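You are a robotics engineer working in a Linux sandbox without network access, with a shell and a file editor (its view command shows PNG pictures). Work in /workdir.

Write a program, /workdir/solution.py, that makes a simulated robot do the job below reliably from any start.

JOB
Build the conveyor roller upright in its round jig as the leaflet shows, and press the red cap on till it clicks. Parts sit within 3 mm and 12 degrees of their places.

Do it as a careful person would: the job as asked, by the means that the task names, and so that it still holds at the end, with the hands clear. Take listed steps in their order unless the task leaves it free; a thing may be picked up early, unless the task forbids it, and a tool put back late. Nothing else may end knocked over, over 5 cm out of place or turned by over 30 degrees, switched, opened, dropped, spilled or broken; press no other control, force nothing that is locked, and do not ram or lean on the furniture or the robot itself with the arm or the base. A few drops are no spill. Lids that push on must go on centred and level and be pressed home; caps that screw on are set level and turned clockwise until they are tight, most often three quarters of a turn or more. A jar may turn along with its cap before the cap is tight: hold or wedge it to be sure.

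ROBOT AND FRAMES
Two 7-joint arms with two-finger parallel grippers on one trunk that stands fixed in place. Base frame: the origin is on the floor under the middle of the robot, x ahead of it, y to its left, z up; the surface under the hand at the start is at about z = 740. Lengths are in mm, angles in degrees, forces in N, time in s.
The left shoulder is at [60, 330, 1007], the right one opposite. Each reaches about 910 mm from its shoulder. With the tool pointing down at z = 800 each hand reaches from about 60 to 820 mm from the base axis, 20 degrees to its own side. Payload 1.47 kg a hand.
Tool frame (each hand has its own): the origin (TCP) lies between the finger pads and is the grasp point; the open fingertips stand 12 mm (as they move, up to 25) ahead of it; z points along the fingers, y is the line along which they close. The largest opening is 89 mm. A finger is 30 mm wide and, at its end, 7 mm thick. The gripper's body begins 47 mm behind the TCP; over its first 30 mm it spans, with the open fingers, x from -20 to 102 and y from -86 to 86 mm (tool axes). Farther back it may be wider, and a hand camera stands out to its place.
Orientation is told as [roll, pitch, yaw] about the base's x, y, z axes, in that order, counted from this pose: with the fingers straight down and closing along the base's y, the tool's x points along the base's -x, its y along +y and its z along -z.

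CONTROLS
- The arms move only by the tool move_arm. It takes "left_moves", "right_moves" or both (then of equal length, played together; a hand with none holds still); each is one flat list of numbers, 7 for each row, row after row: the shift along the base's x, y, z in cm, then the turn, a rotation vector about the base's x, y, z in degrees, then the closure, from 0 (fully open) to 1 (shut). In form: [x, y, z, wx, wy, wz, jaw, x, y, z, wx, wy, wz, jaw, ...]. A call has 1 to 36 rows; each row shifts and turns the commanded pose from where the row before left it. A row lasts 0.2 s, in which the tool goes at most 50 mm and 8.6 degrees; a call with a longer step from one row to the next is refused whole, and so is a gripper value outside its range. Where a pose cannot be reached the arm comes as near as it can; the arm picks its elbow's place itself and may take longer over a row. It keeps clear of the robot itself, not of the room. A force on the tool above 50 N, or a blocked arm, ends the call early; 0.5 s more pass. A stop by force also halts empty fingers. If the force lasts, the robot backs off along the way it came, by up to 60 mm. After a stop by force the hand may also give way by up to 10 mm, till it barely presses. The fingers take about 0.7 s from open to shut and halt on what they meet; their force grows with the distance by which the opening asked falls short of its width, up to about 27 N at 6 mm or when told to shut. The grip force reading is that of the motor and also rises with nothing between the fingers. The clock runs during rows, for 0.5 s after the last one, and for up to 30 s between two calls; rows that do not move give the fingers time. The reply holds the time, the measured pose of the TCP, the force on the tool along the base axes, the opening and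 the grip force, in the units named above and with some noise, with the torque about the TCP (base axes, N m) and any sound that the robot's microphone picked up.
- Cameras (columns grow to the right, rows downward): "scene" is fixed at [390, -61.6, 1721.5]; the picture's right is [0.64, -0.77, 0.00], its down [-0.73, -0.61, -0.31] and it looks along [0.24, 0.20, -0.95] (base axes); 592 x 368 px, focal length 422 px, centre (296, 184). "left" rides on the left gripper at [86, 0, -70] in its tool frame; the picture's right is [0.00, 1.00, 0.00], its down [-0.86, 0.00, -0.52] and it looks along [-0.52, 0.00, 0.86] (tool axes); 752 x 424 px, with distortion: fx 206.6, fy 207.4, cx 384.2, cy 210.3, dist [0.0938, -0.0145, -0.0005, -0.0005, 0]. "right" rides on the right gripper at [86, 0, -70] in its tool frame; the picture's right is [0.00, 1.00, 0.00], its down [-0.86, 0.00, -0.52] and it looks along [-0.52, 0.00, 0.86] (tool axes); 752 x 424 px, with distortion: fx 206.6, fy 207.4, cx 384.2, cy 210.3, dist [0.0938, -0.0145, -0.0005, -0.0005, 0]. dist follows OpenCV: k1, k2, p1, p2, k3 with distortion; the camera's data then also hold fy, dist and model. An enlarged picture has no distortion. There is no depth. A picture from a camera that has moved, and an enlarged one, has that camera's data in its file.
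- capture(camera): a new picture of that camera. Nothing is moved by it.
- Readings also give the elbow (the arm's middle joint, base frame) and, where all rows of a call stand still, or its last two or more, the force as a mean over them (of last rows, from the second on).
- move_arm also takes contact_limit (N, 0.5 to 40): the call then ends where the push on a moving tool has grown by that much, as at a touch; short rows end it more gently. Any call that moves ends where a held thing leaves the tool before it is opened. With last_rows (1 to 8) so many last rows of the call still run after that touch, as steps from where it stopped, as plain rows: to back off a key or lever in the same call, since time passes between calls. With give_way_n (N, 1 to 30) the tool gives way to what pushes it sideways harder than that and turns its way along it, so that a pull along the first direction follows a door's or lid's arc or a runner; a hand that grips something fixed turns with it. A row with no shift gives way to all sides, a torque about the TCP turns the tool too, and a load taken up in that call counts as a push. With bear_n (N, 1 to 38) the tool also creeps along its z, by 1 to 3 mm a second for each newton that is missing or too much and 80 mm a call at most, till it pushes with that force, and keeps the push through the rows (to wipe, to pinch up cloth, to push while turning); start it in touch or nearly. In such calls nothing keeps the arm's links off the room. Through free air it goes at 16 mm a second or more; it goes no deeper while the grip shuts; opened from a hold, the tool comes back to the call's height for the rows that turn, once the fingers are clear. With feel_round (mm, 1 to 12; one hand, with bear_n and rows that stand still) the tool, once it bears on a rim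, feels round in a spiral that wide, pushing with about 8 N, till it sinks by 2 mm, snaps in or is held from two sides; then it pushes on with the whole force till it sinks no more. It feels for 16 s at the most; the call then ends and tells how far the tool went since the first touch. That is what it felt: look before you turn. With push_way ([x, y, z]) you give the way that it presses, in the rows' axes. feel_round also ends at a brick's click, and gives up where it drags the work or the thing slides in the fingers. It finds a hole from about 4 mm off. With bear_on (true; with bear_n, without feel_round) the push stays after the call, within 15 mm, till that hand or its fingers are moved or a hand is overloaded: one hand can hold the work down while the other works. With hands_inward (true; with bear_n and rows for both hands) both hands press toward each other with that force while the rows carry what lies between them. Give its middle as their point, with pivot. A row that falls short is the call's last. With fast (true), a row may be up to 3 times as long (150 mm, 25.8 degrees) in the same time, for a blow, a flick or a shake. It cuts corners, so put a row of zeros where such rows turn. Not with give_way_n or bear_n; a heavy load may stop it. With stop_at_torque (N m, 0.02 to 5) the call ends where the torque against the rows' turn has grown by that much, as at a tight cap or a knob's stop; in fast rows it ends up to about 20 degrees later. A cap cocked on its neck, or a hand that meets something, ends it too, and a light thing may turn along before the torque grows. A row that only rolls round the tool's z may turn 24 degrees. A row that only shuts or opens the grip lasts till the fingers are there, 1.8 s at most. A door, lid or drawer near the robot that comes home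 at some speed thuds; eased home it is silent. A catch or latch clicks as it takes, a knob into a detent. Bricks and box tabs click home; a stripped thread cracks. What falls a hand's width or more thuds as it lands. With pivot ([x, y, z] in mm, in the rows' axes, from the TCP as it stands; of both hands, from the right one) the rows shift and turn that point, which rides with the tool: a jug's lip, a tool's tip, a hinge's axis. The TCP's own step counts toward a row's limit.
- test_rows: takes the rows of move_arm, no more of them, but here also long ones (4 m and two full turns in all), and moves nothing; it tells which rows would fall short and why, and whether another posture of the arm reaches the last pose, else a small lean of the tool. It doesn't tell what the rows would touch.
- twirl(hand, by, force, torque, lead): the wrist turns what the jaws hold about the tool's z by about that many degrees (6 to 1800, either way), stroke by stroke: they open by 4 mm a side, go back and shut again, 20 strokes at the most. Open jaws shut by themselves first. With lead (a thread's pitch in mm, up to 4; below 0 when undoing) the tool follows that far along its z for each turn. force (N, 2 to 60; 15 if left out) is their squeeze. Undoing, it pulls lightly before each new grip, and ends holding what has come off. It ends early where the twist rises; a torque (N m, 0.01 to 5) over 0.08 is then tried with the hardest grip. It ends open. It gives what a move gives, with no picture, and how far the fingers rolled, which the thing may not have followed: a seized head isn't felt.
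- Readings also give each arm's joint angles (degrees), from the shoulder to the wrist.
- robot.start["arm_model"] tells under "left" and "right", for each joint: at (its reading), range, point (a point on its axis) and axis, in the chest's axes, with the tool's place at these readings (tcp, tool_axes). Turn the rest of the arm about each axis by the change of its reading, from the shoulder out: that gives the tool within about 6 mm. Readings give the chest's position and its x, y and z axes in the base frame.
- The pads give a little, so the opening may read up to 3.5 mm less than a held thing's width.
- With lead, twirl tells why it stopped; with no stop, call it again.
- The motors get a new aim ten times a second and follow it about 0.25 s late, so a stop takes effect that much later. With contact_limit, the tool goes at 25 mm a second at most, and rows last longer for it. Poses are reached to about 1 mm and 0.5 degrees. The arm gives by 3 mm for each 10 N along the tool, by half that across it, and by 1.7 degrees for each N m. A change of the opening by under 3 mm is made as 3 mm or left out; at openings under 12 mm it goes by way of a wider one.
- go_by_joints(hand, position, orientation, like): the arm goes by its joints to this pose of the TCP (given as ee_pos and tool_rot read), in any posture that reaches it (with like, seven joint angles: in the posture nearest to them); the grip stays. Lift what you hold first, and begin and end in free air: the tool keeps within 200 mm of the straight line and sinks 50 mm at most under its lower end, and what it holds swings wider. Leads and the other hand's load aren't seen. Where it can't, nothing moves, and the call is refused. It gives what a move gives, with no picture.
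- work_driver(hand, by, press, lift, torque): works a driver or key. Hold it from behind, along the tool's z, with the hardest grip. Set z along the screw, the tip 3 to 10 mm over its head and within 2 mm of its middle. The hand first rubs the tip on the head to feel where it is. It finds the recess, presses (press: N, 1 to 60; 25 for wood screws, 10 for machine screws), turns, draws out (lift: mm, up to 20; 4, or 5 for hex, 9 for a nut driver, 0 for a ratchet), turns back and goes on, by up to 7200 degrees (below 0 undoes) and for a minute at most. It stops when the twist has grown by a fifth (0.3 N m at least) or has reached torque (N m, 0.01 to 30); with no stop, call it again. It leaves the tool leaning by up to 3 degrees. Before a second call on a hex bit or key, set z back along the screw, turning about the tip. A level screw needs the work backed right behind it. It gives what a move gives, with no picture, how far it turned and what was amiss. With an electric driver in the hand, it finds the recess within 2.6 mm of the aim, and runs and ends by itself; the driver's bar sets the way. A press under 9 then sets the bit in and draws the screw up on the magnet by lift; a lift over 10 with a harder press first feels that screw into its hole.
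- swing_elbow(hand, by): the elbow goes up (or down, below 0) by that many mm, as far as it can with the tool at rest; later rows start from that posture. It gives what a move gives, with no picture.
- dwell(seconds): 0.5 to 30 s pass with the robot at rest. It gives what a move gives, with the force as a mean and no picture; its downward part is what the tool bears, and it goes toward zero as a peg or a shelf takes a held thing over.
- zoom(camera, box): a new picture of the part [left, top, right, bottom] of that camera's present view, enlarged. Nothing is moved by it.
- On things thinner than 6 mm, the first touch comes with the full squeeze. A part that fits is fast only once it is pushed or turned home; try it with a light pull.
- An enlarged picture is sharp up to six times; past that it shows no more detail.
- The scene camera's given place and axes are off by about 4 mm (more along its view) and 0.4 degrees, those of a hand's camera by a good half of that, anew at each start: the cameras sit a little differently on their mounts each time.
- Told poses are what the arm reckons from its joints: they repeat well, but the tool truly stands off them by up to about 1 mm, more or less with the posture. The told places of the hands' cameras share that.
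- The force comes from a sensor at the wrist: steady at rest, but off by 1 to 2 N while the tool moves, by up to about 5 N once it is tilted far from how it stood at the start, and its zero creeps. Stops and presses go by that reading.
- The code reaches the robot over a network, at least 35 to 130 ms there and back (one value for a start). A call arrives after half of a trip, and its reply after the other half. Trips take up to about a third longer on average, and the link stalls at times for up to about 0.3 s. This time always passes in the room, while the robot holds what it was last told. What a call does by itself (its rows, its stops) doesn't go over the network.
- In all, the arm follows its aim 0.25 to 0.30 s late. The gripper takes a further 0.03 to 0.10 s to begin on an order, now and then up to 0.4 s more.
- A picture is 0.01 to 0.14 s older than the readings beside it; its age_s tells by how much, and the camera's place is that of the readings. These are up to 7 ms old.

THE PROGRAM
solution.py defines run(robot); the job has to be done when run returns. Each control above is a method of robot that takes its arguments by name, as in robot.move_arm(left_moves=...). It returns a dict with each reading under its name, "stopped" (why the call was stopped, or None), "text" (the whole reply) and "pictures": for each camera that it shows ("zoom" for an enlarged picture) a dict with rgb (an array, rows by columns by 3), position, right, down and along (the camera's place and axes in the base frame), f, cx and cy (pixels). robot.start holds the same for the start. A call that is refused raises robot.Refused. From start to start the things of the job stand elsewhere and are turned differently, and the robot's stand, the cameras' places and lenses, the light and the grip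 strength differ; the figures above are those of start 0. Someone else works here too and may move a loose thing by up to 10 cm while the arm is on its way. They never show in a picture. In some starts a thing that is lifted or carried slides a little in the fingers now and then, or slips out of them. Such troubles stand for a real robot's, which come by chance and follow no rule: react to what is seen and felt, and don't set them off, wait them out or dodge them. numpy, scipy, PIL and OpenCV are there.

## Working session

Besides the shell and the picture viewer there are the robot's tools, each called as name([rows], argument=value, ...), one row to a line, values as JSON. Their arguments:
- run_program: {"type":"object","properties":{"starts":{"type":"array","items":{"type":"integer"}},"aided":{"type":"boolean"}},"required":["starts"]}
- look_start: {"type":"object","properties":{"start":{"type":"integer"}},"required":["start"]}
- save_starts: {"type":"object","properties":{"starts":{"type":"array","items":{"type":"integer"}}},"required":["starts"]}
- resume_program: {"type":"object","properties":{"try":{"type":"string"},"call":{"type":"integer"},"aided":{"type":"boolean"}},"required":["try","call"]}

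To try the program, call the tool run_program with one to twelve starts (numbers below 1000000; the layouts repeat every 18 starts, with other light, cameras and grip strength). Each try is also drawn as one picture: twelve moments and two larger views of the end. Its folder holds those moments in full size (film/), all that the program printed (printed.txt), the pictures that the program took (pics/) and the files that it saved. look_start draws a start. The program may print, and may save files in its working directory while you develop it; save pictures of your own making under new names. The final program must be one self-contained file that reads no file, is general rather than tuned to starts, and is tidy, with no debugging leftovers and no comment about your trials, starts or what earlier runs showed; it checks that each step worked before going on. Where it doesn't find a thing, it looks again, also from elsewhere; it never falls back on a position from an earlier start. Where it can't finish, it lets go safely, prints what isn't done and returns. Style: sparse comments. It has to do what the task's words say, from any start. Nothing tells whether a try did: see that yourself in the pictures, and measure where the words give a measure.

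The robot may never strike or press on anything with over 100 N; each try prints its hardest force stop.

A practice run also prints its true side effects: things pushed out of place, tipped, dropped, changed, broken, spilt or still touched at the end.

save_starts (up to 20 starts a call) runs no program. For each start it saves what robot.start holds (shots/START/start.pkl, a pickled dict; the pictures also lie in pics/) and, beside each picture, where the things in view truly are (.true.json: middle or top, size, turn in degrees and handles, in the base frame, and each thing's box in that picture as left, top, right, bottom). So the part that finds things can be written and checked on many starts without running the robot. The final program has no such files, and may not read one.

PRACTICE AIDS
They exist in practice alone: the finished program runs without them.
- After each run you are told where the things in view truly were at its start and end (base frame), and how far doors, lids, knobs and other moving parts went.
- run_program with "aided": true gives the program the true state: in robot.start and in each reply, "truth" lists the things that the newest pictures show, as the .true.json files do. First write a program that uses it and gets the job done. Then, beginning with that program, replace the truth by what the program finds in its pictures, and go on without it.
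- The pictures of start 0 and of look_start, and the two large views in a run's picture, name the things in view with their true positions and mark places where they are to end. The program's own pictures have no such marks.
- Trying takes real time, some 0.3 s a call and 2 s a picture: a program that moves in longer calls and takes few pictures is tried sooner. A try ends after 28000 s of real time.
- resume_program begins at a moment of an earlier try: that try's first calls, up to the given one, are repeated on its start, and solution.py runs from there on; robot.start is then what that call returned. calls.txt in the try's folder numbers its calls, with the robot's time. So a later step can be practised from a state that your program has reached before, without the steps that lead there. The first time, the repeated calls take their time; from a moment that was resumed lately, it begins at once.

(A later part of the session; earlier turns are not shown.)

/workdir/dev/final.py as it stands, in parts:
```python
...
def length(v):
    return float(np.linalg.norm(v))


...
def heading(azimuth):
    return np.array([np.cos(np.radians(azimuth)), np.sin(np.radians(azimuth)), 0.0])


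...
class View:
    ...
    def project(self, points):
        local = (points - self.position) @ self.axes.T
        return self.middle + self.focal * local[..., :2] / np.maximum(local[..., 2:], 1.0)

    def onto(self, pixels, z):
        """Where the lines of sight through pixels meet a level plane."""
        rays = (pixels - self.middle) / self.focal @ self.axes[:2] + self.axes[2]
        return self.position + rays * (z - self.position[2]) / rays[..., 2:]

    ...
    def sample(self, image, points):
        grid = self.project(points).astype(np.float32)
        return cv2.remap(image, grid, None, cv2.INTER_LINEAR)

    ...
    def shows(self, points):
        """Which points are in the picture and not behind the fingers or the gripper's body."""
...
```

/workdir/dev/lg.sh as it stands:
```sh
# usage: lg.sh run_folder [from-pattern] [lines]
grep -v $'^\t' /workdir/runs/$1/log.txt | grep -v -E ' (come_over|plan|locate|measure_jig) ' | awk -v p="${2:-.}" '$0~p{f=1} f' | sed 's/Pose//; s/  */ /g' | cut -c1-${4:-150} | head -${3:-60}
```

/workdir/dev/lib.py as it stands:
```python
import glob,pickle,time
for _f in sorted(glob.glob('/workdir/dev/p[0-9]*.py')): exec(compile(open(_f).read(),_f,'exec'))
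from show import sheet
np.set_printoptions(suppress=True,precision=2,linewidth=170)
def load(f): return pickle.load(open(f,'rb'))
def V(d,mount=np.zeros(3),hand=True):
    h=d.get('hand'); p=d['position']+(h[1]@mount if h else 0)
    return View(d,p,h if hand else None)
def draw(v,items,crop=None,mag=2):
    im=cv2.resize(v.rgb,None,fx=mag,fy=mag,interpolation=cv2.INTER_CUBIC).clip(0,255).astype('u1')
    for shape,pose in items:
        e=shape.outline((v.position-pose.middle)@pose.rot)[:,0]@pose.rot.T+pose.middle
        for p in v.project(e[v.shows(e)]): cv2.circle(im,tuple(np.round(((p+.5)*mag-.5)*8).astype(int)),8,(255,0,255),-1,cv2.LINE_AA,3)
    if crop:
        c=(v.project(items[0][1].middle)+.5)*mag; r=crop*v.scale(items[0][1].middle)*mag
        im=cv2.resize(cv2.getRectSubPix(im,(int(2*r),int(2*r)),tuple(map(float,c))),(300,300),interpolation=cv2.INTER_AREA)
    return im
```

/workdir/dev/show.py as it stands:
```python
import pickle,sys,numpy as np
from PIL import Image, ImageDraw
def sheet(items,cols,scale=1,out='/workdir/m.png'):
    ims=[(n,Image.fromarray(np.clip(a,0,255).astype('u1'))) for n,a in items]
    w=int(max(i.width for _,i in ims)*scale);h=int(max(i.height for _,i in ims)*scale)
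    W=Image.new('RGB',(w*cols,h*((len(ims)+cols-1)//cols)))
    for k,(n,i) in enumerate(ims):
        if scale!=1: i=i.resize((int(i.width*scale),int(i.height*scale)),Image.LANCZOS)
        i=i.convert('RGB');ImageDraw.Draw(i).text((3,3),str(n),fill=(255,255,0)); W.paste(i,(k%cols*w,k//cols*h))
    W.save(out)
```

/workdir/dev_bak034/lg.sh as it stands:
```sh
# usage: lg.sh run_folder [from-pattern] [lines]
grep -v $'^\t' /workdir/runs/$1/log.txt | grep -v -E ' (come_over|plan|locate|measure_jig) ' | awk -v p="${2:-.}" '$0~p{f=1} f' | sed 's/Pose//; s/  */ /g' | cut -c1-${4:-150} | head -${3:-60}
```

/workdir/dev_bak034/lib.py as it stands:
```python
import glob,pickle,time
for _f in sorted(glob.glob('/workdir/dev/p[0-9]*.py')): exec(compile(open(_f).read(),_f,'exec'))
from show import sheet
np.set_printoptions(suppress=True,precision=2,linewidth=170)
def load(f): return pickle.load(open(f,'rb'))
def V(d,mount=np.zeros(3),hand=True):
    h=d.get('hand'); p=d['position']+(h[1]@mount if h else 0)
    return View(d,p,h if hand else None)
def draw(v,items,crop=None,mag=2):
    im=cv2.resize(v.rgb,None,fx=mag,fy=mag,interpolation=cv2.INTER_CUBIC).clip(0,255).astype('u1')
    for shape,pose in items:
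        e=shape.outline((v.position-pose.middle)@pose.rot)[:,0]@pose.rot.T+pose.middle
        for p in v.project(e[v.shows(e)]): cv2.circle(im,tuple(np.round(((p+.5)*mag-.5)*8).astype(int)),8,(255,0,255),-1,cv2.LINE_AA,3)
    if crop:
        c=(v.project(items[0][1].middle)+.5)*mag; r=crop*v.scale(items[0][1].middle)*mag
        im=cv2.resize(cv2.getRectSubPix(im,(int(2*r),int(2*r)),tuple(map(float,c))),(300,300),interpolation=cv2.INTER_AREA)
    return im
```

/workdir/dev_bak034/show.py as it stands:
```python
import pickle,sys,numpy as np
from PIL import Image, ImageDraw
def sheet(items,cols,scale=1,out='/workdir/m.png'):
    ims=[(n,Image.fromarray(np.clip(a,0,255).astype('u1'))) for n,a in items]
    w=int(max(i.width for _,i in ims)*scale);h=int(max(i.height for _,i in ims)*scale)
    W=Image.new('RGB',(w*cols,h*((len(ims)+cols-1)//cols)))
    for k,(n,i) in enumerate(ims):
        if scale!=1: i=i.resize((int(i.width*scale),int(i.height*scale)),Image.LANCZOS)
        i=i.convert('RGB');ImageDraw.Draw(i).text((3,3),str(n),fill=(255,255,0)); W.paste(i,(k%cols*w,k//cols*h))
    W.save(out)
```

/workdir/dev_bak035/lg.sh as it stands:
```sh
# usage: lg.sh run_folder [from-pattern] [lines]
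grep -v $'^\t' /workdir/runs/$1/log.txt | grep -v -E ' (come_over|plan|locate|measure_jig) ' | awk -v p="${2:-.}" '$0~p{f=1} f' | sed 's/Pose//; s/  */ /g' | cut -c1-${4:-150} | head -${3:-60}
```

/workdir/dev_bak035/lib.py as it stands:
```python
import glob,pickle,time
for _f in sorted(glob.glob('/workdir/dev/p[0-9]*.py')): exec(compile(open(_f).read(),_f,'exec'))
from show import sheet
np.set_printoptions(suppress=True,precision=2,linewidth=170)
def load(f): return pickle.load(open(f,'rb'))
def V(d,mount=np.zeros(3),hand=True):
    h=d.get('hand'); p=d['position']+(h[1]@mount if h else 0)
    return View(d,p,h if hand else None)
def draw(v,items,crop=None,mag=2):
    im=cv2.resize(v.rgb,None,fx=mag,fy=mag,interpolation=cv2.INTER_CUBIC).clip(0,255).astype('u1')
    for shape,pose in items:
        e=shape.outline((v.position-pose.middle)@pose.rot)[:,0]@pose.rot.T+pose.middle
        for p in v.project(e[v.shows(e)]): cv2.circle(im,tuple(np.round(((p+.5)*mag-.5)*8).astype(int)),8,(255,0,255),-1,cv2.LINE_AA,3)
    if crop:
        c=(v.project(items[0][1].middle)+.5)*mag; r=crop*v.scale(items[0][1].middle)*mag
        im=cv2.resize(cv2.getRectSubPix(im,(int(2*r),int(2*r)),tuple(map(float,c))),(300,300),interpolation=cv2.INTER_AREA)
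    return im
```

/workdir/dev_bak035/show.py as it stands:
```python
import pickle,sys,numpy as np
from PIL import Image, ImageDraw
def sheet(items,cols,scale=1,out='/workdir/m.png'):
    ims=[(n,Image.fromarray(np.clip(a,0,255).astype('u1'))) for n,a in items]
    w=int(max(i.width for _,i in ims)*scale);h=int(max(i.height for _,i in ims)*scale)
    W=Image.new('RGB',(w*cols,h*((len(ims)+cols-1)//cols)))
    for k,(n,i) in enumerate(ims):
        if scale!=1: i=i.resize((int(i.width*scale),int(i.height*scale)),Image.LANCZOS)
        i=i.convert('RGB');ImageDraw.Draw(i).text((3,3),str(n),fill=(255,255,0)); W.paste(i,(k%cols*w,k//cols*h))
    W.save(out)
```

run_program(starts=[93,96,109,90,91,92,94,95], aided=true)

```text
start 93: the program ran to its end; ended at 220 s after 120 calls; force stops 0; side effects: none; picture: runs/035_start93/film.png
truly, at the start (base frame, mm): round roller jig middle [698.0, 46.0, 766.0], turned -179.0 degrees; six-sided roller shaft middle [600.0, -11.0, 767.0], turned -94.0 degrees; black conveyor wheel middle [654.0, 166.0, 753.0], turned 178.0 degrees; long white spacer middle [701.0, -33.0, 764.0], turned 54.0 degrees; black conveyor wheel middle [564.0, 247.0, 753.0], turned -144.0 degrees; short blue spacer middle [792.0, -255.0, 757.0], turned 101.0 degrees; black conveyor wheel middle [687.0, 290.0, 753.0], turned 142.0 degrees; orange drive gear middle [570.0, -207.0, 754.0], turned -12.0 degrees; yellow bearing bush middle [577.0, -309.0, 753.0], turned 37.0 degrees; red retaining cap middle [781.0, -130.0, 753.0], turned 57.0 degrees; roller kit board middle [675.0, -10.0, 754.0], turned -90.0 degrees; blue resist-coated plate middle [222.0, 610.0, 1052.0], turned -90.0 degrees; blue resist-coated plate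 middle [192.0, 610.0, 1052.0], turned -90.0 degrees
truly, at the end (base frame, mm): round roller jig middle [698.0, 46.0, 766.0], turned -179.0 degrees; six-sided roller shaft middle [698.0, 46.0, 847.0], turned 89.0 degrees; black conveyor wheel middle [654.0, 166.0, 753.0], turned 178.0 degrees; long white spacer middle [701.0, -33.0, 764.0], turned 54.0 degrees; black conveyor wheel middle [564.0, 247.0, 753.0], turned -144.0 degrees; short blue spacer middle [792.0, -255.0, 757.0], turned 101.0 degrees; black conveyor wheel middle [687.0, 290.0, 753.0], turned 142.0 degrees; orange drive gear middle [570.0, -207.0, 754.0], turned -12.0 degrees; yellow bearing bush middle [577.0, -309.0, 753.0], turned 37.0 degrees; red retaining cap middle [781.0, -130.0, 753.0], turned 57.0 degrees; plate cassette middle [140.0, 610.0, 979.0], turned -90.0 degrees
Setback: dropped on purpose.

start 96: the program ran to its end; ended at 305 s after 158 calls; force stops 0; side effects: none; picture: runs/035_start96/film.png
truly, at the start (base frame, mm): round roller jig middle [664.0, 53.0, 766.0], turned -66.0 degrees; six-sided roller shaft middle [550.0, -11.0, 767.0], turned -100.0 degrees; black conveyor wheel middle [673.0, 177.0, 753.0], turned -7.0 degrees; long white spacer middle [718.0, -93.0, 764.0], turned 88.0 degrees; black conveyor wheel middle [550.0, 259.0, 753.0], turned 7.0 degrees; short blue spacer middle [639.0, -179.0, 757.0], turned 113.0 degrees; black conveyor wheel middle [493.0, -44.0, 753.0], turned -140.0 degrees; orange drive gear middle [478.0, -228.0, 754.0], turned 116.0 degrees; yellow bearing bush middle [495.0, -168.0, 753.0], turned 83.0 degrees; red retaining cap middle [577.0, -223.0, 753.0], turned 162.0 degrees; roller kit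 board middle [625.0, -10.0, 754.0], turned -90.0 degrees
truly, at the end (base frame, mm): round roller jig middle [664.0, 53.0, 766.0], turned -66.0 degrees; six-sided roller shaft middle [664.0, 53.0, 847.0], turned 10.0 degrees; black conveyor wheel middle [673.0, 177.0, 753.0], turned -7.0 degrees; long white spacer middle [718.0, -93.0, 764.0], turned 88.0 degrees; black conveyor wheel middle [550.0, 259.0, 753.0], turned 7.0 degrees; short blue spacer middle [639.0, -179.0, 757.0], turned 113.0 degrees; black conveyor wheel middle [493.0, -44.0, 753.0], turned -140.0 degrees; orange drive gear middle [478.0, -228.0, 754.0], turned 116.0 degrees; yellow bearing bush middle [495.0, -168.0, 753.0], turned 83.0 degrees; red retaining cap middle [577.0, -223.0, 753.0], turned 162.0 degrees
Setback: dropped on purpose.
Setback: the shaft does not go into the jig.

start 109: the program ran to its end; ended at 231 s after 130 calls; force stops 0; side effects: none; picture: runs/035_start109/film.png
truly, at the start (base frame, mm): round roller jig middle [639.0, -45.0, 766.0], turned 152.0 degrees; six-sided roller shaft middle [550.0, -11.0, 767.0], turned -91.0 degrees; black conveyor wheel middle [550.0, 131.0, 753.0], turned -56.0 degrees; long white spacer middle [669.0, 67.0, 764.0], turned -69.0 degrees; black conveyor wheel middle [754.0, -117.0, 753.0], turned 164.0 degrees; short blue spacer middle [462.0, -164.0, 751.0], turned 98.0 degrees; black conveyor wheel middle [583.0, 238.0, 753.0], turned 104.0 degrees; orange drive gear middle [573.0, -178.0, 754.0], turned 97.0 degrees; yellow bearing bush middle [469.0, -238.0, 751.0], turned -107.0 degrees; red retaining cap middle [477.0, 49.0, 753.0], turned 65.0 degrees; roller kit board middle [625.0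, -10.0, 754.0], turned -90.0 degrees
truly, at the end (base frame, mm): round roller jig middle [639.0, -45.0, 766.0], turned 152.0 degrees; six-sided roller shaft middle [639.0, -45.0, 847.0], turned -100.0 degrees; black conveyor wheel middle [550.0, 131.0, 753.0], turned -56.0 degrees; long white spacer middle [669.0, 67.0, 764.0], turned -69.0 degrees; black conveyor wheel middle [754.0, -117.0, 753.0], turned 164.0 degrees; short blue spacer middle [462.0, -164.0, 751.0], turned 98.0 degrees; black conveyor wheel middle [583.0, 238.0, 753.0], turned 104.0 degrees; orange drive gear middle [573.0, -178.0, 754.0], turned 97.0 degrees; yellow bearing bush middle [469.0, -238.0, 751.0], turned -107.0 degrees; red retaining cap middle [477.0, 49.0, 753.0], turned 65.0 degrees
Setback: dropped on purpose.

start 90: the program ran to its end; ended at 495 s after 282 calls; force stops 0; side effects: none; picture: runs/035_start90/film.png
truly, at the start (base frame, mm): round roller jig middle [709.0, 32.0, 766.0], turned -38.0 degrees; six-sided roller shaft middle [600.0, -11.0, 767.0], turned -100.0 degrees; black conveyor wheel middle [588.0, 185.0, 753.0], turned 178.0 degrees; long white spacer middle [561.0, 131.0, 764.0], turned -30.0 degrees; black conveyor wheel middle [668.0, 326.0, 753.0], turned -9.0 degrees; short blue spacer middle [560.0, -2.0, 757.0], turned -66.0 degrees; black conveyor wheel middle [724.0, 240.0, 753.0], turned -76.0 degrees; orange drive gear middle [698.0, -197.0, 754.0], turned -39.0 degrees; yellow bearing bush middle [643.0, -101.0, 753.0], turned 134.0 degrees; red retaining cap middle [541.0, -271.0, 753.0], turned -119.0 degrees; roller kit board middle [675.0, -10.0, 754.0], turned -90.0 degrees; blue resist-coated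 plate middle [192.0, 610.0, 1052.0], turned -90.0 degrees; plate cassette middle [140.0, 610.0, 979.0], turned -90.0 degrees
truly, at the end (base frame, mm): round roller jig middle [710.0, 32.0, 766.0], turned -38.0 degrees; six-sided roller shaft middle [710.0, 32.0, 847.0], turned 179.0 degrees; black conveyor wheel middle [588.0, 185.0, 753.0], turned 178.0 degrees; long white spacer middle [561.0, 131.0, 764.0], turned -30.0 degrees; black conveyor wheel middle [668.0, 326.0, 753.0], turned -9.0 degrees; short blue spacer middle [560.0, -2.0, 757.0], turned -66.0 degrees; black conveyor wheel middle [724.0, 240.0, 753.0], turned -76.0 degrees; orange drive gear middle [698.0, -197.0, 754.0], turned -39.0 degrees; yellow bearing bush middle [643.0, -101.0, 753.0], turned 134.0 degrees; red retaining cap middle [541.0, -271.0, 753.0], turned -119.0 degrees; plate cassette middle [140.0, 610.0, 979.0], turned -90.0 degrees
Setback: dropped on purpose.
Setback: the shaft does not go into the jig.

start 91: the program ran to its end; ended at 234 s after 117 calls; force stops 0; side effects: none; picture: runs/035_start91/film.png
truly, at the start (base frame, mm): round roller jig middle [639.0, -45.0, 766.0], turned 152.0 degrees; six-sided roller shaft middle [550.0, -11.0, 767.0], turned -91.0 degrees; black conveyor wheel middle [550.0, 131.0, 753.0], turned -56.0 degrees; long white spacer middle [669.0, 67.0, 764.0], turned -69.0 degrees; black conveyor wheel middle [754.0, -117.0, 753.0], turned 164.0 degrees; short blue spacer middle [462.0, -164.0, 751.0], turned 98.0 degrees; black conveyor wheel middle [583.0, 238.0, 753.0], turned 104.0 degrees; orange drive gear middle [573.0, -178.0, 754.0], turned 97.0 degrees; yellow bearing bush middle [469.0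, -238.0, 751.0], turned -107.0 degrees; red retaining cap middle [477.0, 49.0, 753.0], turned 65.0 degrees; roller kit board middle [625.0, -10.0, 754.0], turned -90.0 degrees
truly, at the end (base frame, mm): round roller jig middle [639.0, -45.0, 766.0], turned 152.0 degrees; six-sided roller shaft middle [639.0, -45.0, 847.0], turned -10.0 degrees; black conveyor wheel middle [550.0, 131.0, 753.0], turned -56.0 degrees; long white spacer middle [669.0, 67.0, 764.0], turned -69.0 degrees; black conveyor wheel middle [754.0, -117.0, 753.0], turned 164.0 degrees; short blue spacer middle [462.0, -164.0, 751.0], turned 98.0 degrees; black conveyor wheel middle [583.0, 238.0, 753.0], turned 104.0 degrees; orange drive gear middle [573.0, -178.0, 754.0], turned 97.0 degrees; yellow bearing bush middle [469.0, -238.0, 751.0], turned -107.0 degrees; red retaining cap middle [477.0, 49.0, 753.0], turned 65.0 degrees
Setback: dropped on purpose.

start 92: the program ran to its end; ended at 218 s after 113 calls; force stops 0; side effects: none; picture: runs/035_start92/film.png
truly, at the start (base frame, mm): round roller jig middle [679.0, 67.0, 766.0], turned 150.0 degrees; six-sided roller shaft middle [550.0, -10.0, 767.0], turned -107.0 degrees; black conveyor wheel middle [634.0, 265.0, 753.0], turned 154.0 degrees; long white spacer middle [706.0, -176.0, 764.0], turned -70.0 degrees; black conveyor wheel middle [548.0, 245.0, 753.0], turned 122.0 degrees; short blue spacer middle [736.0, -221.0, 757.0], turned -56.0 degrees; black conveyor wheel middle [494.0, 65.0, 753.0], turned 15.0 degrees; orange drive gear middle [464.0, -11.0, 751.0], turned -11.0 degrees; yellow bearing bush middle [670.0, -112.0, 753.0], turned -38.0 degrees; red retaining cap middle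 [718.0, -128.0, 753.0], turned -153.0 degrees; blue resist-coated plate middle [172.0, 610.0, 1052.0], turned -90.0 degrees
truly, at the end (base frame, mm): round roller jig middle [679.0, 67.0, 766.0], turned 150.0 degrees; six-sided roller shaft middle [679.0, 67.0, 847.0], turned 130.0 degrees; black conveyor wheel middle [634.0, 265.0, 753.0], turned 154.0 degrees; long white spacer middle [706.0, -176.0, 764.0], turned -70.0 degrees; black conveyor wheel middle [548.0, 245.0, 753.0], turned 122.0 degrees; short blue spacer middle [736.0, -221.0, 757.0], turned -56.0 degrees; black conveyor wheel middle [494.0, 65.0, 753.0], turned 15.0 degrees; orange drive gear middle [464.0, -11.0, 751.0], turned -11.0 degrees; yellow bearing bush middle [670.0, -112.0, 753.0], turned -38.0 degrees; red retaining cap middle [718.0, -128.0, 753.0], turned -153.0 degrees; plate cassette middle [90.0, 610.0, 979.0], turned -90.0 degrees
Setback: dropped on purpose.

start 94: the program ran to its end; ended at 381 s after 167 calls; force stops 0; side effects: none; picture: runs/035_start94/film.png
truly, at the start (base frame, mm): round roller jig middle [649.0, -244.0, 766.0], turned -118.0 degrees; six-sided roller shaft middle [650.0, 39.0, 767.0], turned -35.0 degrees; black conveyor wheel middle [579.0, 78.0, 753.0], turned -10.0 degrees; long white spacer middle [795.0, -255.0, 764.0], turned 76.0 degrees; black conveyor wheel middle [740.0, 222.0, 753.0], turned -56.0 degrees; short blue spacer middle [598.0, -20.0, 757.0], turned -30.0 degrees; black conveyor wheel middle [567.0, 198.0, 751.0], turned 160.0 degrees; orange drive gear middle [599.0, -120.0, 754.0], turned 80.0 degrees; yellow bearing bush middle [842.0, -195.0, 753.0], turned -17.0 degrees; red retaining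 cap middle [718.0, 71.0, 753.0], turned 30.0 degrees
truly, at the end (base frame, mm): round roller jig middle [649.0, -244.0, 766.0], turned -118.0 degrees; six-sided roller shaft middle [576.0, -282.0, 751.0], turned -149.0 degrees; black conveyor wheel middle [579.0, 78.0, 753.0], turned -10.0 degrees; long white spacer middle [795.0, -255.0, 764.0], turned 76.0 degrees; black conveyor wheel middle [740.0, 222.0, 753.0], turned -56.0 degrees; short blue spacer middle [598.0, -20.0, 757.0], turned -30.0 degrees; black conveyor wheel middle [567.0, 198.0, 751.0], turned 160.0 degrees; orange drive gear middle [599.0, -120.0, 754.0], turned 80.0 degrees; yellow bearing bush middle [842.0, -195.0, 753.0], turned -17.0 degrees; red retaining cap middle [718.0, 71.0, 753.0], turned 30.0 degrees; blue resist-coated plate middle [272.0, 660.0, 1052.0], turned -90.0 degrees
Setback: dropped on purpose.
Setback: the shaft is not where it was seen.
Setback: the shaft is not in sight.
Setback: the shaft is no longer under the hand.
Setback: the shaft is not where it was seen.
Setback: the shaft is not where it was seen.
Setback: the shaft is not in sight.
Not done: shaft, black wheel, white spacer, black wheel, blue spacer, black wheel, orange gear, yellow bush, red cap.

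start 95: the program ran to its end; ended at 414 s after 180 calls; force stops 0; side effects: none; picture: runs/035_start95/film.png
truly, at the start (base frame, mm): round roller jig middle [650.0, 49.0, 766.0], turned 96.0 degrees; six-sided roller shaft middle [550.0, -11.0, 767.0], turned -95.0 degrees; black conveyor wheel middle [487.0, 180.0, 753.0], turned 52.0 degrees; long white spacer middle [512.0, -106.0, 764.0], turned -169.0 degrees; black conveyor wheel middle [614.0, 185.0, 753.0], turned -13.0 degrees; short blue spacer middle [714.0, -145.0, 757.0], turned 63.0 degrees; black conveyor wheel middle [621.0, 276.0, 753.0], turned 139.0 degrees; orange drive gear middle [607.0, -299.0, 754.0], turned 164.0 degrees; yellow bearing bush middle [746.0, -43.0, 753.0], turned -58.0 degrees; red retaining cap middle [549.0, -216.0, 753.0], turned 50.0 degrees; roller kit board middle [625.0, -10.0, 754.0], turned -90.0 degrees
truly, at the end (base frame, mm): round roller jig middle [650.0, 49.0, 766.0], turned 96.0 degrees; six-sided roller shaft middle [611.0, 145.0, 828.0], turned 12.0 degrees; black conveyor wheel middle [487.0, 180.0, 753.0], turned 52.0 degrees; long white spacer middle [512.0, -106.0, 764.0], turned -169.0 degrees; black conveyor wheel middle [614.0, 185.0, 753.0], turned -13.0 degrees; short blue spacer middle [714.0, -145.0, 757.0], turned 63.0 degrees; black conveyor wheel middle [621.0, 276.0, 753.0], turned 139.0 degrees; orange drive gear middle [607.0, -299.0, 754.0], turned 164.0 degrees; yellow bearing bush middle [746.0, -43.0, 753.0], turned -58.0 degrees; red retaining cap middle [549.0, -216.0, 753.0], turned 50.0 degrees; plate cassette middle [90.0, 610.0, 979.0], turned -90.0 degrees
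Setback: dropped on purpose.
Setback: the shaft is not where it was seen.
Setback: the shaft is not where it was seen.
Setback: the shaft is no longer under the hand.
Setback: the shaft is not where it was seen.
Setback: the shaft is no longer under the hand.
Setback: the shaft is not where it was seen.
Not done: shaft, black wheel, white spacer, black wheel, blue spacer, black wheel, orange gear, yellow bush, red cap.
```

```bash
cd /workdir/dev && for s in 96 90 94; do echo == $s; sh lg.sh 035_start$s DROPPED 50 175 | cut -d' ' -f3- ; done
```

```text
== 96
141 DROPPED shaft [561. 81. 861.]
141 stand_shaft !! Setback('dropped on purpose') 
141 free_hands
143 survey
175 take_stock -> board [474.0, -359.5] [773.3, 339.6] 746.5
175 add shaft True
189 approach shaft ([599.3, 18.4, 760.5] tilt 90.0@-61 spin 29.7 m 0.35)
213 approach -> [([606.6, 26.1, 760.3] tilt 89.9@-61 spin 3.9 m 0.40), Reach(left [591.0, 54.0, 776.0] az 299 lean -20 cost 146)] 
213 pick shaft ([606.6, 26.1, 760.3] tilt 89.9@-61 spin 3.9 m 0.40) Reach(left [591.0, 54.0, 776.0] az 299 lean -20 cost 146)
228 refine -> ([605.6, 26.9, 753.4] tilt 92.0@-61 spin 8.5 m 0.39) 
245 pick -> ([605.6, 26.9, 753.4] tilt 92.0@-61 spin 8.5 m 0.39) 
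249 look_in_hand -> view16 held [39.0, 0.1, 10.6] lean 72.1 roll 0.0 m 0.63 w 11.5
249 way_on -> Reach(left [642.0, 53.0, 814.0] az 360 lean 72 cost 3) 
249 stand_shaft Reach(left [642.0, 53.0, 814.0] az 360 lean 72 cost 3)
260 look_in_hand -> view18 held [43.5, 0.1, 9.9] lean -108.7 roll -0.0 m 0.57 w 11.5
260 stand_shaft !! Setback('the shaft does not go into the jig') 
260 free_hands
260 put_aside
261 way_down -> Reach(left [556.0, -160.0, 776.0] az 70 lean -19 cost 82) 
273 put_aside -> ([568.5, -125.5, 752.0] tilt 90.0@-110 spin 0.0 m 0.57) 
273 survey
292 take_stock -> board [473.1, -359.9] [772.3, 339.6] 746.2
292 add shaft True
304 approach shaft ([560.3, -117.8, 760.1] tilt 90.0@71 spin 42.7 m 0.38)
325 approach -> [([566.6, -128.4, 759.8] tilt 90.1@70 spin 41.2 m 0.35), Reach(right [569.0, -122.0, 776.0] az 70 lean -22 cost 30)] 
325 pick shaft ([566.6, -128.4, 759.8] tilt 90.1@70 spin 41.2 m 0.35) Reach(right [569.0, -122.0, 776.0] az 70 lean -22 cost 30)
336 refine -> ([566.5, -129.5, 753.2] tilt 92.0@70 spin 10.8 m 0.47) 
353 pick -> ([566.5, -129.5, 753.2] tilt 92.0@70 spin 10.8 m 0.47) 
355 look_in_hand -> view25 held [2.9, 0.0, 24.4] lean 70.0 roll 0.0 m 0.56 w 11.5
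355 way_on -> Reach(right [640.0, 49.0, 853.0] az 10 lean 70 cost 5) 
355 stand_shaft Reach(right [640.0, 49.0, 853.0] az 10 lean 70 cost 5)
363 look_in_hand -> view27 held [2.8, 0.0, 24.5] lean 70.0 roll 0.0 m 0.55 w 11.5
366 sight_hole -> [0.7, 0.0, 0.0] 
383 look_in_hand -> view29 held [2.6, -0.0, 24.1] lean 70.9 roll -0.0 m 0.54 w 11.5
393 inspect -> ([664.2, 52.9, 846.2] tilt 0.3@38 spin 9.7 m 0.53) 
393 free_hands
== 90
141 DROPPED shaft [600. 67. 862.]
141 stand_shaft !! Setback('dropped on purpose') 
141 free_hands
143 survey
197 take_stock -> board [526.0, -358.2] [827.2, 338.4] 746.4
197 add shaft True
209 approach shaft ([638.4, 12.8, 760.5] tilt 90.1@114 spin 22.9 m 0.33)
232 approach -> [([639.7, 8.5, 760.4] tilt 90.0@-66 spin 23.4 m 0.32), Reach(left [640.0, 8.0, 774.0] az 294 lean -4 cost 132)] 
232 pick shaft ([639.7, 8.5, 760.4] tilt 90.0@-66 spin 23.4 m 0.32) Reach(left [640.0, 8.0, 774.0] az 294 lean -4 cost 132)
256 refine -> ([638.5, 9.1, 753.2] tilt 92.0@-66 spin 27.2 m 0.31) 
273 pick -> ([638.5, 9.1, 753.2] tilt 92.0@-66 spin 27.2 m 0.31) 
277 look_in_hand -> view16 held [0.1, -0.3, 23.8] lean 90.8 roll 0.0 m 0.49 w 11.2
277 way_on -> Reach(left [685.0, 32.0, 847.0] az 360 lean 91 cost 2) 
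277 stand_shaft Reach(left [685.0, 32.0, 847.0] az 360 lean 91 cost 2)
285 look_in_hand -> view18 held [3.0, -0.5, 22.1] lean 91.0 roll 0.0 m 0.42 w 11.2
289 sight_hole -> [0.1, -0.1, 0.0] 
309 look_in_hand -> view20 held [2.6, -0.2, 21.9] lean 90.8 roll 0.0 m 0.37 w 11.2
316 sight_hole -> [-0.1, -0.2, 0.0] 
355 look_in_hand -> view22 held [-0.1, 0.5, 22.6] lean 90.0 roll 0.0 m 0.33 w 9.9
362 sight_hole -> [0.0, -1.1, 0.0] 
382 look_in_hand -> view24 held [0.1, 0.5, 23.0] lean 90.0 roll 0.0 m 0.31 w 9.9
388 sight_hole -> [0.5, -1.3, 0.0] 
404 look_in_hand -> view26 held [0.1, 0.5, 22.4] lean 89.4 roll 0.0 m 0.32 w 9.9
409 sight_hole -> [0.4, -1.5, 0.0] 
427 look_in_hand -> view28 held [0.3, 0.5, 22.2] lean 89.4 roll 0.0 m 0.32 w 9.9
433 sight_hole -> [0.5, -1.6, 0.0] 
452 look_in_hand -> view30 held [0.2, 0.5, 22.2] lean 89.4 roll 0.0 m 0.30 w 9.9
457 sight_hole -> [0.5, -1.4, 0.0] 
474 look_in_hand -> view32 held [0.5, 0.5, 22.1] lean 89.4 roll 0.0 m 0.32 w 9.9
479 sight_hole -> [0.6, -1.4, 0.0] 
494 look_in_hand -> view34 held [0.2, 0.5, 22.2] lean 89.4 roll 0.0 m 0.34 w 9.9
500 sight_hole -> [0.2, -1.5, 0.0] 
518 look_in_hand -> view36 held [0.2, 0.5, 22.2] lean 89.4 roll 0.0 m 0.35 w 9.9
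524 sight_hole -> [0.6, -1.5, 0.0] 
545 look_in_hand -> view38 held [0.7, 0.5, 22.0] lean 89.4 roll 0.0 m 0.32 w 9.9
552 sight_hole -> [0.7, -1.5, 0.0] 
568 look_in_hand -> view40 held [0.5, 0.5, 22.2] lean 89.4 roll 0.0 m 0.32 w 9.9
572 stand_shaft !! Setback('the shaft does not go into the jig') 
572 free_hands
572 put_aside
572 way_down -> Reach(left [571.0, -148.0, 774.0] az 280 lean -1 cost 66) 
589 put_aside -> ([570.6, -148.1, 752.1] tilt 90.0@-80 spin 0.0 m 0.32) 
589 survey
609 take_stock -> board [525.4, -359.5] [826.3, 337.9] 746.3
609 add shaft True
622 approach shaft ([586.5, -194.6, 760.3] tilt 90.0@97 spin 6.7 m 0.41)
633 approach -> [([575.5, -148.1, 760.3] tilt 90.0@-81 spin 8.9 m 0.53), Reach(right [576.0, -154.0, 776.0] az 279 lean -22 cost 67)] 
633 pick shaft ([575.5, -148.1, 760.3] tilt 90.0@-81 spin 8.9 m 0.53) Reach(right [576.0, -154.0, 776.0] az 279 lean -22 cost 67)
642 refine -> ([575.3, -149.2, 753.6] tilt 92.0@-81 spin 50.2 m 0.52) 
659 pick -> ([575.3, -149.2, 753.6] tilt 92.0@-81 spin 50.2 m 0.52) 
== 94
149 DROPPED shaft [ 545. -158. 883.]
149 stand_shaft !! Setback('dropped on purpose') 
149 free_hands
150 survey
208 take_stock -> board [575.2, -306.6] [875.1, 388.4] 746.1
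208 add shaft True
225 approach shaft ([591.5, 276.2, 793.5] tilt 60.5@-84 spin 38.5 m 0.28)
233 free_hands
233 survey
269 take_stock -> board [574.1, -307.1] [876.6, 388.0] 746.1
269 add shaft True
282 add !! Setback('the shaft is not in sight') 
282 free_hands
282 survey
314 take_stock -> board [574.9, -307.7] [876.4, 388.2] 746.1
314 add shaft True
330 approach shaft ([584.4, 265.5, 769.5] tilt 100.9@95 spin 35.3 m 0.23)
343 approach -> [([577.7, 373.5, 759.9] tilt 90.0@-88 spin 56.8 m 0.33), Reach(left [578.0, 367.0, 776.0] az 272 lean -22 cost 87)] 
343 pick shaft ([577.7, 373.5, 759.9] tilt 90.0@-88 spin 56.8 m 0.33) Reach(left [578.0, 367.0, 776.0] az 272 lean -22 cost 87)
350 refine !! Setback('the shaft is no longer under the hand') 
350 free_hands
354 survey
377 take_stock -> board [574.3, -306.6] [875.7, 388.5] 746.1
377 add shaft True
391 approach shaft ([631.6, -186.8, 760.4] tilt 95.9@-9 spin 53.7 m 0.16)
398 free_hands
398 survey
430 take_stock -> board [575.1, -306.2] [875.1, 387.9] 746.1
430 add shaft True
446 approach shaft ([588.0, 282.3, 782.7] tilt 68.2@-84 spin 37.7 m 0.33)
455 free_hands
455 survey
476 take_stock -> board [574.9, -307.1] [876.6, 388.3] 746.1
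476 add shaft True
489 add !! Setback('the shaft is not in sight') 
489 free_hands
```

```bash
cd /workdir/dev && cat > t_prop2.py <<'EOF'
from lib import *
ims=[]
for s,ns in ((94,(10,11,14)),(95,(10,11,14))):
    vs=load(f'/workdir/runs/035_start{s}/views.pkl'); print(len(vs))
    for n in ns:
        v=V(vs[n]); im=v.rgb.astype('u1').copy(); cv2.putText(im,f'{s}:{n}',(10,40),0,1.2,(255,0,255),2); ims.append(cv2.resize(im,(564,318)))
cv2.imwrite('/workdir/dev/o.png',np.vstack([np.hstack(ims[i:i+3]) for i in (0,3)])[...,::-1])
EOF
python3 t_prop2.py
```

```text
39
42
```

View /workdir/dev/o.png

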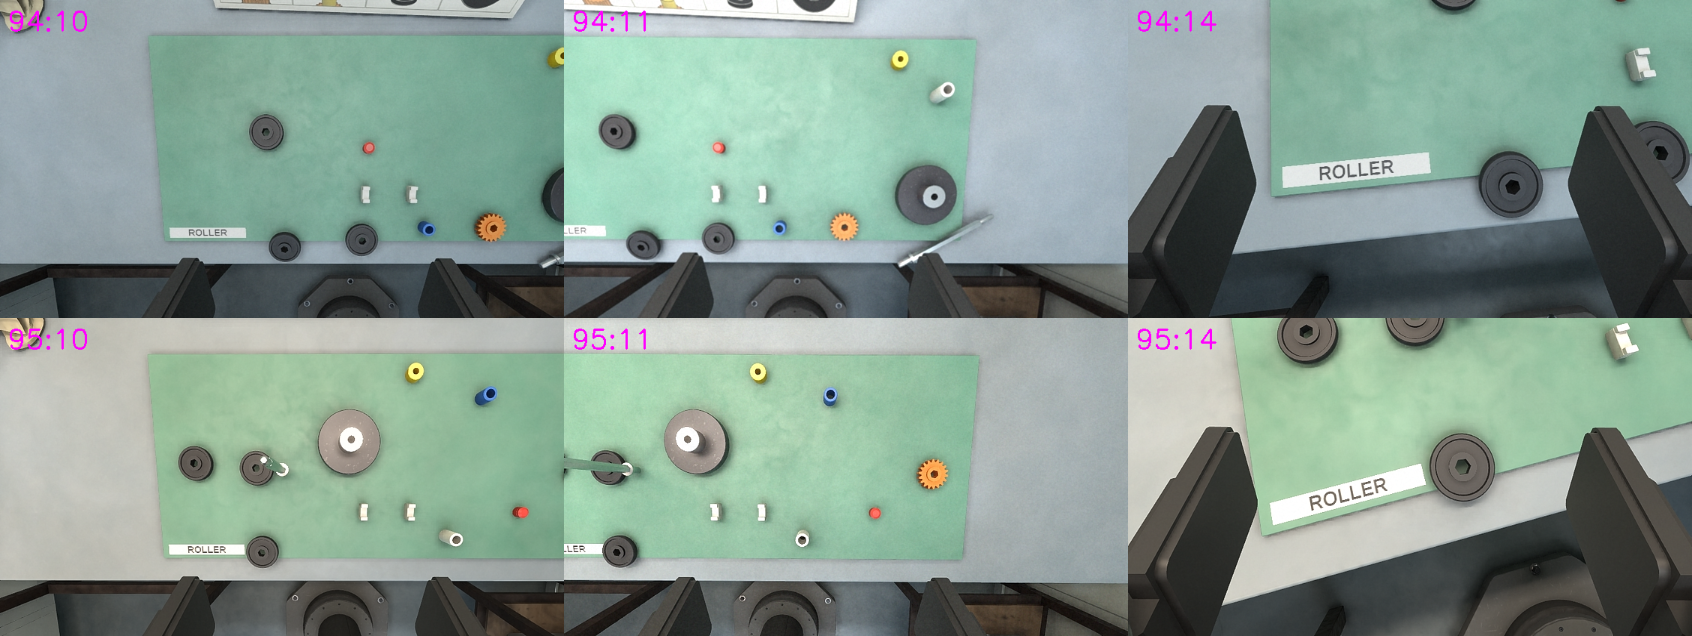

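```bash
cd /workdir/runs && for r in 027 030 031 032 033 034; do for d in ${r}_*; do n=$(grep -h -E "Setback" $d/printed.txt | grep -v purpose | head -4 | sed 's/Setback: //' | cut -c1-75 | tr '\n' '|'); echo "$d $n"; done; done; cat ../dev/../runs/031_start18/printed.txt | head -5
```

```text
027_start1 the right hand was stopped: stopped in row 6 (right hand): the held thing l|
027_start18 the shaft does not go into the jig.|
027_start19 
027_start2 the right hand was stopped: stopped in row 6 (right hand): the held thing l|
027_start20 the right hand was stopped: stopped in row 5 (right hand): the held thing l|
027_start21 
027_start22 the shaft does not go into the jig.|the white spacer is no longer under the hand.|the right hand was stopped: stopped in row 1 (right hand): the held thing l|the jig is not in sight.|
027_start23 the shaft is not where it was seen.|the shaft is not where it was seen.|the right hand was stopped: stopped in row 6 (right hand): the held thing l|the shaft's tip is not where it was.|
027_start24 the shaft does not go into the jig.|
027_start25 the white spacer is not in its place.|the white spacer is not where it was seen.|the white spacer is not where it was seen.|the white spacer is not where it was seen.|
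030_start18 the left arm was stopped: stopped (left hand): the arm was blocked; the com|
030_start22 the shaft does not go into the jig.|the left arm was stopped: stopped (left hand): the arm was blocked (forearm|the left arm was stopped: stopped (left hand): the arm was blocked (forearm|the left arm was stopped: stopped (left hand): the arm was blocked (forearm|
030_start24 
030_start25 
030_start36 no hand can get at the shaft.|no hand can get at the shaft.|no hand can get at the shaft.|no hand can get at the shaft.|
030_start37 the left hand was stopped: stopped in row 3 (left hand): the held thing lef|
030_start38 the blue spacer is no longer under the hand.|
030_start39 the fingers missed the red cap.|
030_start41 
030_start43 
031_start18 
031_start22 
031_start40 
031_start42 the left hand was stopped: stopped in row 7 (left hand): the held thing lef|
031_start54 
031_start55 the right hand was stopped: stopped in row 4 (right hand): the held thing l|
031_start56 
031_start57 
031_start59 the left arm was stopped: stopped (left hand): the arm was blocked; the com|the left arm was stopped: stopped (left hand): the arm was blocked; the com|the left arm was stopped: stopped (left hand): the arm was blocked; the com|
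031_start61 the right hand was stopped: stopped in row 2 (right hand): the held thing l|
032_start58 the right hand was stopped: stopped in row 4 (right hand): the held thing l|the white spacer is not where it was seen.|the right hand was stopped: stopped in row 4 (right hand): the held thing l|
032_start59 the right hand was stopped: stopped in row 6 (right hand): the held thing l|
032_start60 
032_start73 the right hand was stopped: stopped in row 4 (right hand): the held thing l|
032_start74 
032_start77 
033_start58 the left hand was stopped: stopped in row 5 (left hand): the held thing lef|
033_start72 
033_start75 
033_start76 
033_start78 the left hand was stopped: stopped in row 6 (left hand): the held thing lef|
033_start79 
033_start91 
033_start92 
034_start109 the shaft is no longer under the hand.|the shaft is not where it was seen.|the shaft is not where it was seen.|the shaft is no longer under the hand.|
034_start110 the right arm was stopped: stopped (right hand): the held thing left the to|the yellow bush is not where it was seen.|the yellow bush is not in sight.|the yellow bush is not where it was seen.|
034_start90 
034_start93 no hand can get at the shaft.|no hand can get at the shaft.|no hand can get at the shaft.|no hand can get at the shaft.|
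034_start94 
034_start95 
034_start96 the fingers met something beside the shaft.|the fingers met something beside the shaft.|the fingers met something beside the shaft.|the fingers met something beside the shaft.|
034_start97 
```

```bash
cd /workdir/runs && for d in 027_* 03[0-4]_*; do awk -v d=$d '/ add .* (True|False)/{part=$4" "$5} /held thing l/ && /!!/{print d, part, $1, $3}' $d/log.txt; done; cd ../dev; sh lg.sh 030_start36 . 16 150; sh lg.sh 027_start18 . 18 150 | tail -9; sh lg.sh 030_start22 . 18 150 | tail -9
```

```text
027_start1 orange gear 466.3 pick
027_start2 orange gear 457.7 put_aside
027_start20 blue spacer 365.4 pick
027_start22 red cap 859.9 thread
027_start23 blue spacer 472.5 thread
030_start37 black wheel 596.6 thread
031_start42 black wheel 461.2 pick
031_start55 black wheel 178.1 thread
031_start61 orange gear 486.0 thread
032_start58 white spacer 235.0 thread
032_start58 black wheel 427.9 thread
032_start59 red cap 528.6 pick
032_start73 black wheel 167.9 thread
033_start58 black wheel 301.4 put_aside
033_start78 black wheel 413.0 thread
034_start110 yellow bush 988.0 come_over
 21.2 18 calibrate -> [[0.4, 0.7, 2.3], [0.0, 0.0, 0.0]]
 31.4 27 calibrate -> [[0.4, 0.7, 2.3], [-4.7, 0.6, 3.9]]
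 31.4 27 survey
 54.4 119 take_stock -> board [521.3, -356.3] [826.1, 338.6] 744.0
 54.4 122 add shaft False
 54.4 122 approach shaft ([596.7, -4.4, 758.2] tilt 90.0@-90 spin 1.2 m 0.32)
 84.9 151 approach -> [([600.5, -9.5, 758.1] tilt 90.0@-90 spin 59.6 m 0.33), Reach(left [600.0, -13.0, 773.0] az 270 lean -12 cost 134)] 
 84.9 151 pick shaft ([600.5, -9.5, 758.1] tilt 90.0@-90 spin 59.6 m 0.33) Reach(left [600.0, -13.0, 773.0] az 270 lean -12 cost 134)
 87.6 179 refine -> ([599.3, -10.7, 765.3] tilt 90.0@-90 spin 58.7 m 0.34) 
 107.3 194 pick -> ([599.3, -10.7, 765.3] tilt 90.0@-90 spin 58.7 m 0.34) 
 107.3 200 look_in_hand -> view9 held [-0.2, 0.1, 14.3] lean 77.9 roll 0.0 m 0.55 w 11.2
 107.3 200 way_on -> Reach(left [696.0, 37.0, 849.0] az 340 lean 78 cost 7) 
 107.3 200 stand_shaft Reach(left [696.0, 37.0, 849.0] az 340 lean 78 cost 7)
 112.8 205 DROPPED shaft [586. 18. 841.]
 112.8 205 stand_shaft !! Setback('dropped on purpose') 
 112.8 205 free_hands
 100.2 170 pick -> ([599.7, -10.6, 766.3] tilt 90.0@-90 spin 1.6 m 0.47) 
 100.2 178 look_in_hand -> view9 held [0.6, 0.0, 14.9] lean 78.1 roll 0.0 m 0.57 w 11.2
 100.2 179 way_on -> Reach(left [695.0, 37.0, 849.0] az 340 lean 78 cost 7) 
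 100.2 179 stand_shaft Reach(left [695.0, 37.0, 849.0] az 340 lean 78 cost 7)
 110.4 196 look_in_hand -> view11 held [0.7, 0.1, 14.5] lean 78.1 roll 0.0 m 0.48 w 11.2
 119.8 208 look_in_hand -> view12 held [0.7, 0.0, 14.8] lean 78.1 roll 0.0 m 0.47 w 11.2
 127.8 221 look_in_hand -> view13 held [0.6, 0.0, 14.9] lean 78.1 roll 0.0 m 0.46 w 11.2
 137.9 239 look_in_hand -> view14 held [0.7, -0.0, 14.8] lean 78.1 roll 0.0 m 0.47 w 11.2
 148.4 257 look_in_hand -> view15 held [0.7, 0.0, 14.8] lean 78.1 roll 0.0 m 0.47 w 11.2
 112.5 194 pick -> ([650.3, 39.5, 766.9] tilt 90.0@-90 spin 57.6 m 0.39) 
 112.5 198 look_in_hand -> view9 held [0.8, -0.0, 14.4] lean 78.0 roll 0.0 m 0.54 w 11.2
 112.5 198 way_on -> Reach(left [637.0, -234.0, 849.0] az 320 lean 78 cost 10) 
 112.5 198 stand_shaft Reach(left [637.0, -234.0, 849.0] az 320 lean 78 cost 10)
 118.7 208 look_in_hand -> view11 held [0.8, -0.0, 14.3] lean 78.0 roll 0.0 m 0.46 w 11.2
 132.8 230 look_in_hand -> view12 held [0.8, -0.1, 14.3] lean 78.0 roll 0.0 m 0.44 w 11.2
 148.4 258 look_in_hand -> view13 held [0.9, -0.0, 14.3] lean 78.0 roll 0.0 m 0.48 w 11.2
 164.4 288 look_in_hand -> view14 held [0.9, -0.0, 14.3] lean 78.0 roll 0.0 m 0.45 w 11.2
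 178.6 311 look_in_hand -> view15 held [0.9, -0.0, 14.2] lean 78.0 roll 0.0 m 0.50 w 11.2
```

```bash
cd /workdir/dev && cat > t_streak.py <<'EOF'
from lib import *
import sys
old=streaks
def new(view, floor, count):
    z, pitch = floor + 14, 2.0
    middle = view.onto(view.size / 2, z)
    steps = np.arange(-200, 201) * pitch
    points = middle + np.stack([*np.meshgrid(steps, steps, indexing="ij"), np.zeros((len(steps),) * 2)], -1)
    flat = view.sample(view.rgb, points)
    ground = cv2.medianBlur(np.uint8(flat), MED)
    unlike = np.linalg.norm((flat + 20) / (ground + np.float32(20)) - 1, axis=2).clip(0, CLIP) * view.shows(points)
    offsets = np.stack(np.meshgrid(*[np.arange(-42, 43) * pitch] * 2, indexing="ij"), -1)
    found = []
    for azimuth in range(0, 180, 5):
        ahead, aside = offsets @ heading(azimuth)[:2], offsets @ heading(azimuth + 90)[:2]
        strips = [np.float32((np.abs(ahead) < 78) & (np.abs(aside - at) < 3.5)) for at in (0, -14, 14)]
        streak, left, right = (cv2.filter2D(unlike, -1, strip / strip.sum()) for strip in strips)
        contrast = (streak - np.maximum(left, right)) * (points[..., 0] > XMIN)
        peak = np.unravel_index(contrast.argmax(), contrast.shape)
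        found.append((contrast[peak], azimuth, points[peak]))
    guesses = []
    for contrast, azimuth, point in sorted(found, key=lambda f: -f[0]):
        if contrast > 0.03 and all(length(other - point) > 50 for other, *_ in guesses):
            guesses.append((point, azimuth))
    return guesses[:count]
cases=[]
for d in sorted(glob.glob('/workdir/runs/03[3-5]_*')):
    vs=load(d+'/views.pkl'); L=open(d+'/log.txt').read()
    lowx=float(re.search(r'board \[(\S+),',L)[1])
    for n,v in enumerate(vs[:40]):
        t=[t for t in (v['truth'] or []) if 'shaft' in t['name']]
        if not t or not (v['position'][2]>1040 and v['f']<600): continue
        m=np.array(next(x for k,x in t[0].items() if k.startswith('middle')))
        if m[2]>800: continue
        view=V(v)
        if n>3 and view.shows(m[None])[0]: cases.append((d[-12:],n,v,m,lowx))
print(len(cases))
pickle.dump(cases,open('/tmp/cases.pkl','wb'))
def rank(fn):
    global XMIN
    out=[]
    for d,n,v,m,lowx in cases:
        XMIN=lowx-40
        view=V(v); g=fn(view,746,4); p=view.onto(view.project(m),760)
        out.append(next((k for k,(q,a) in enumerate(g) if abs((q-p)@heading(a+90))<8 and length(q-p)<45),9))
    return np.array(out)
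o=rank(old); print('old',np.bincount(o))
for MED,CLIP in ((17,.3),(21,.2),(21,.4)):
    r=rank(new); print(MED,CLIP,np.bincount(r),[(c[0],c[1],a,b) for c,a,b in zip(cases,o,r) if b>2][:40])
EOF
python3 - <<'EOF'
import pickle
v=pickle.load(open('/workdir/runs/035_start94/views.pkl','rb'))
print([t for t in v[11]['truth'] if 'shaft' in t['name']], [(round(x['f']),round(x['position'][2])) for x in v[:18]])
EOF
```

```text
[{'name': 'six-sided roller shaft', 'centre': [576.0, -282.0, 751.0], 'size': [18.0, 18.0, 165.0], 'yaw': -149.0, 'tilt': 88, 'foot_top_z': [736.0, 766.0]}] [(241, 1210), (242, 1209), (554, 1114), (554, 1114), (390, 1222), (389, 1228), (750, 1038), (554, 1069), (502, 885), (280, 892), (360, 1163), (360, 1169), (751, 1038), (751, 1038), (554, 1102), (410, 1214), (410, 1219), (751, 1038)]
```

```bash
cd /workdir/dev && sed -i "s/m=np.array(next(x for k,x in t\[0\].items() if k.startswith('middle')))/m=np.array(t[0]['centre'])/" t_streak.py && time python3 t_streak.py
```

```text
Still running in the background as job /tmp/bash_jobs.1000/6cdf615897cb (pid 8998).
```

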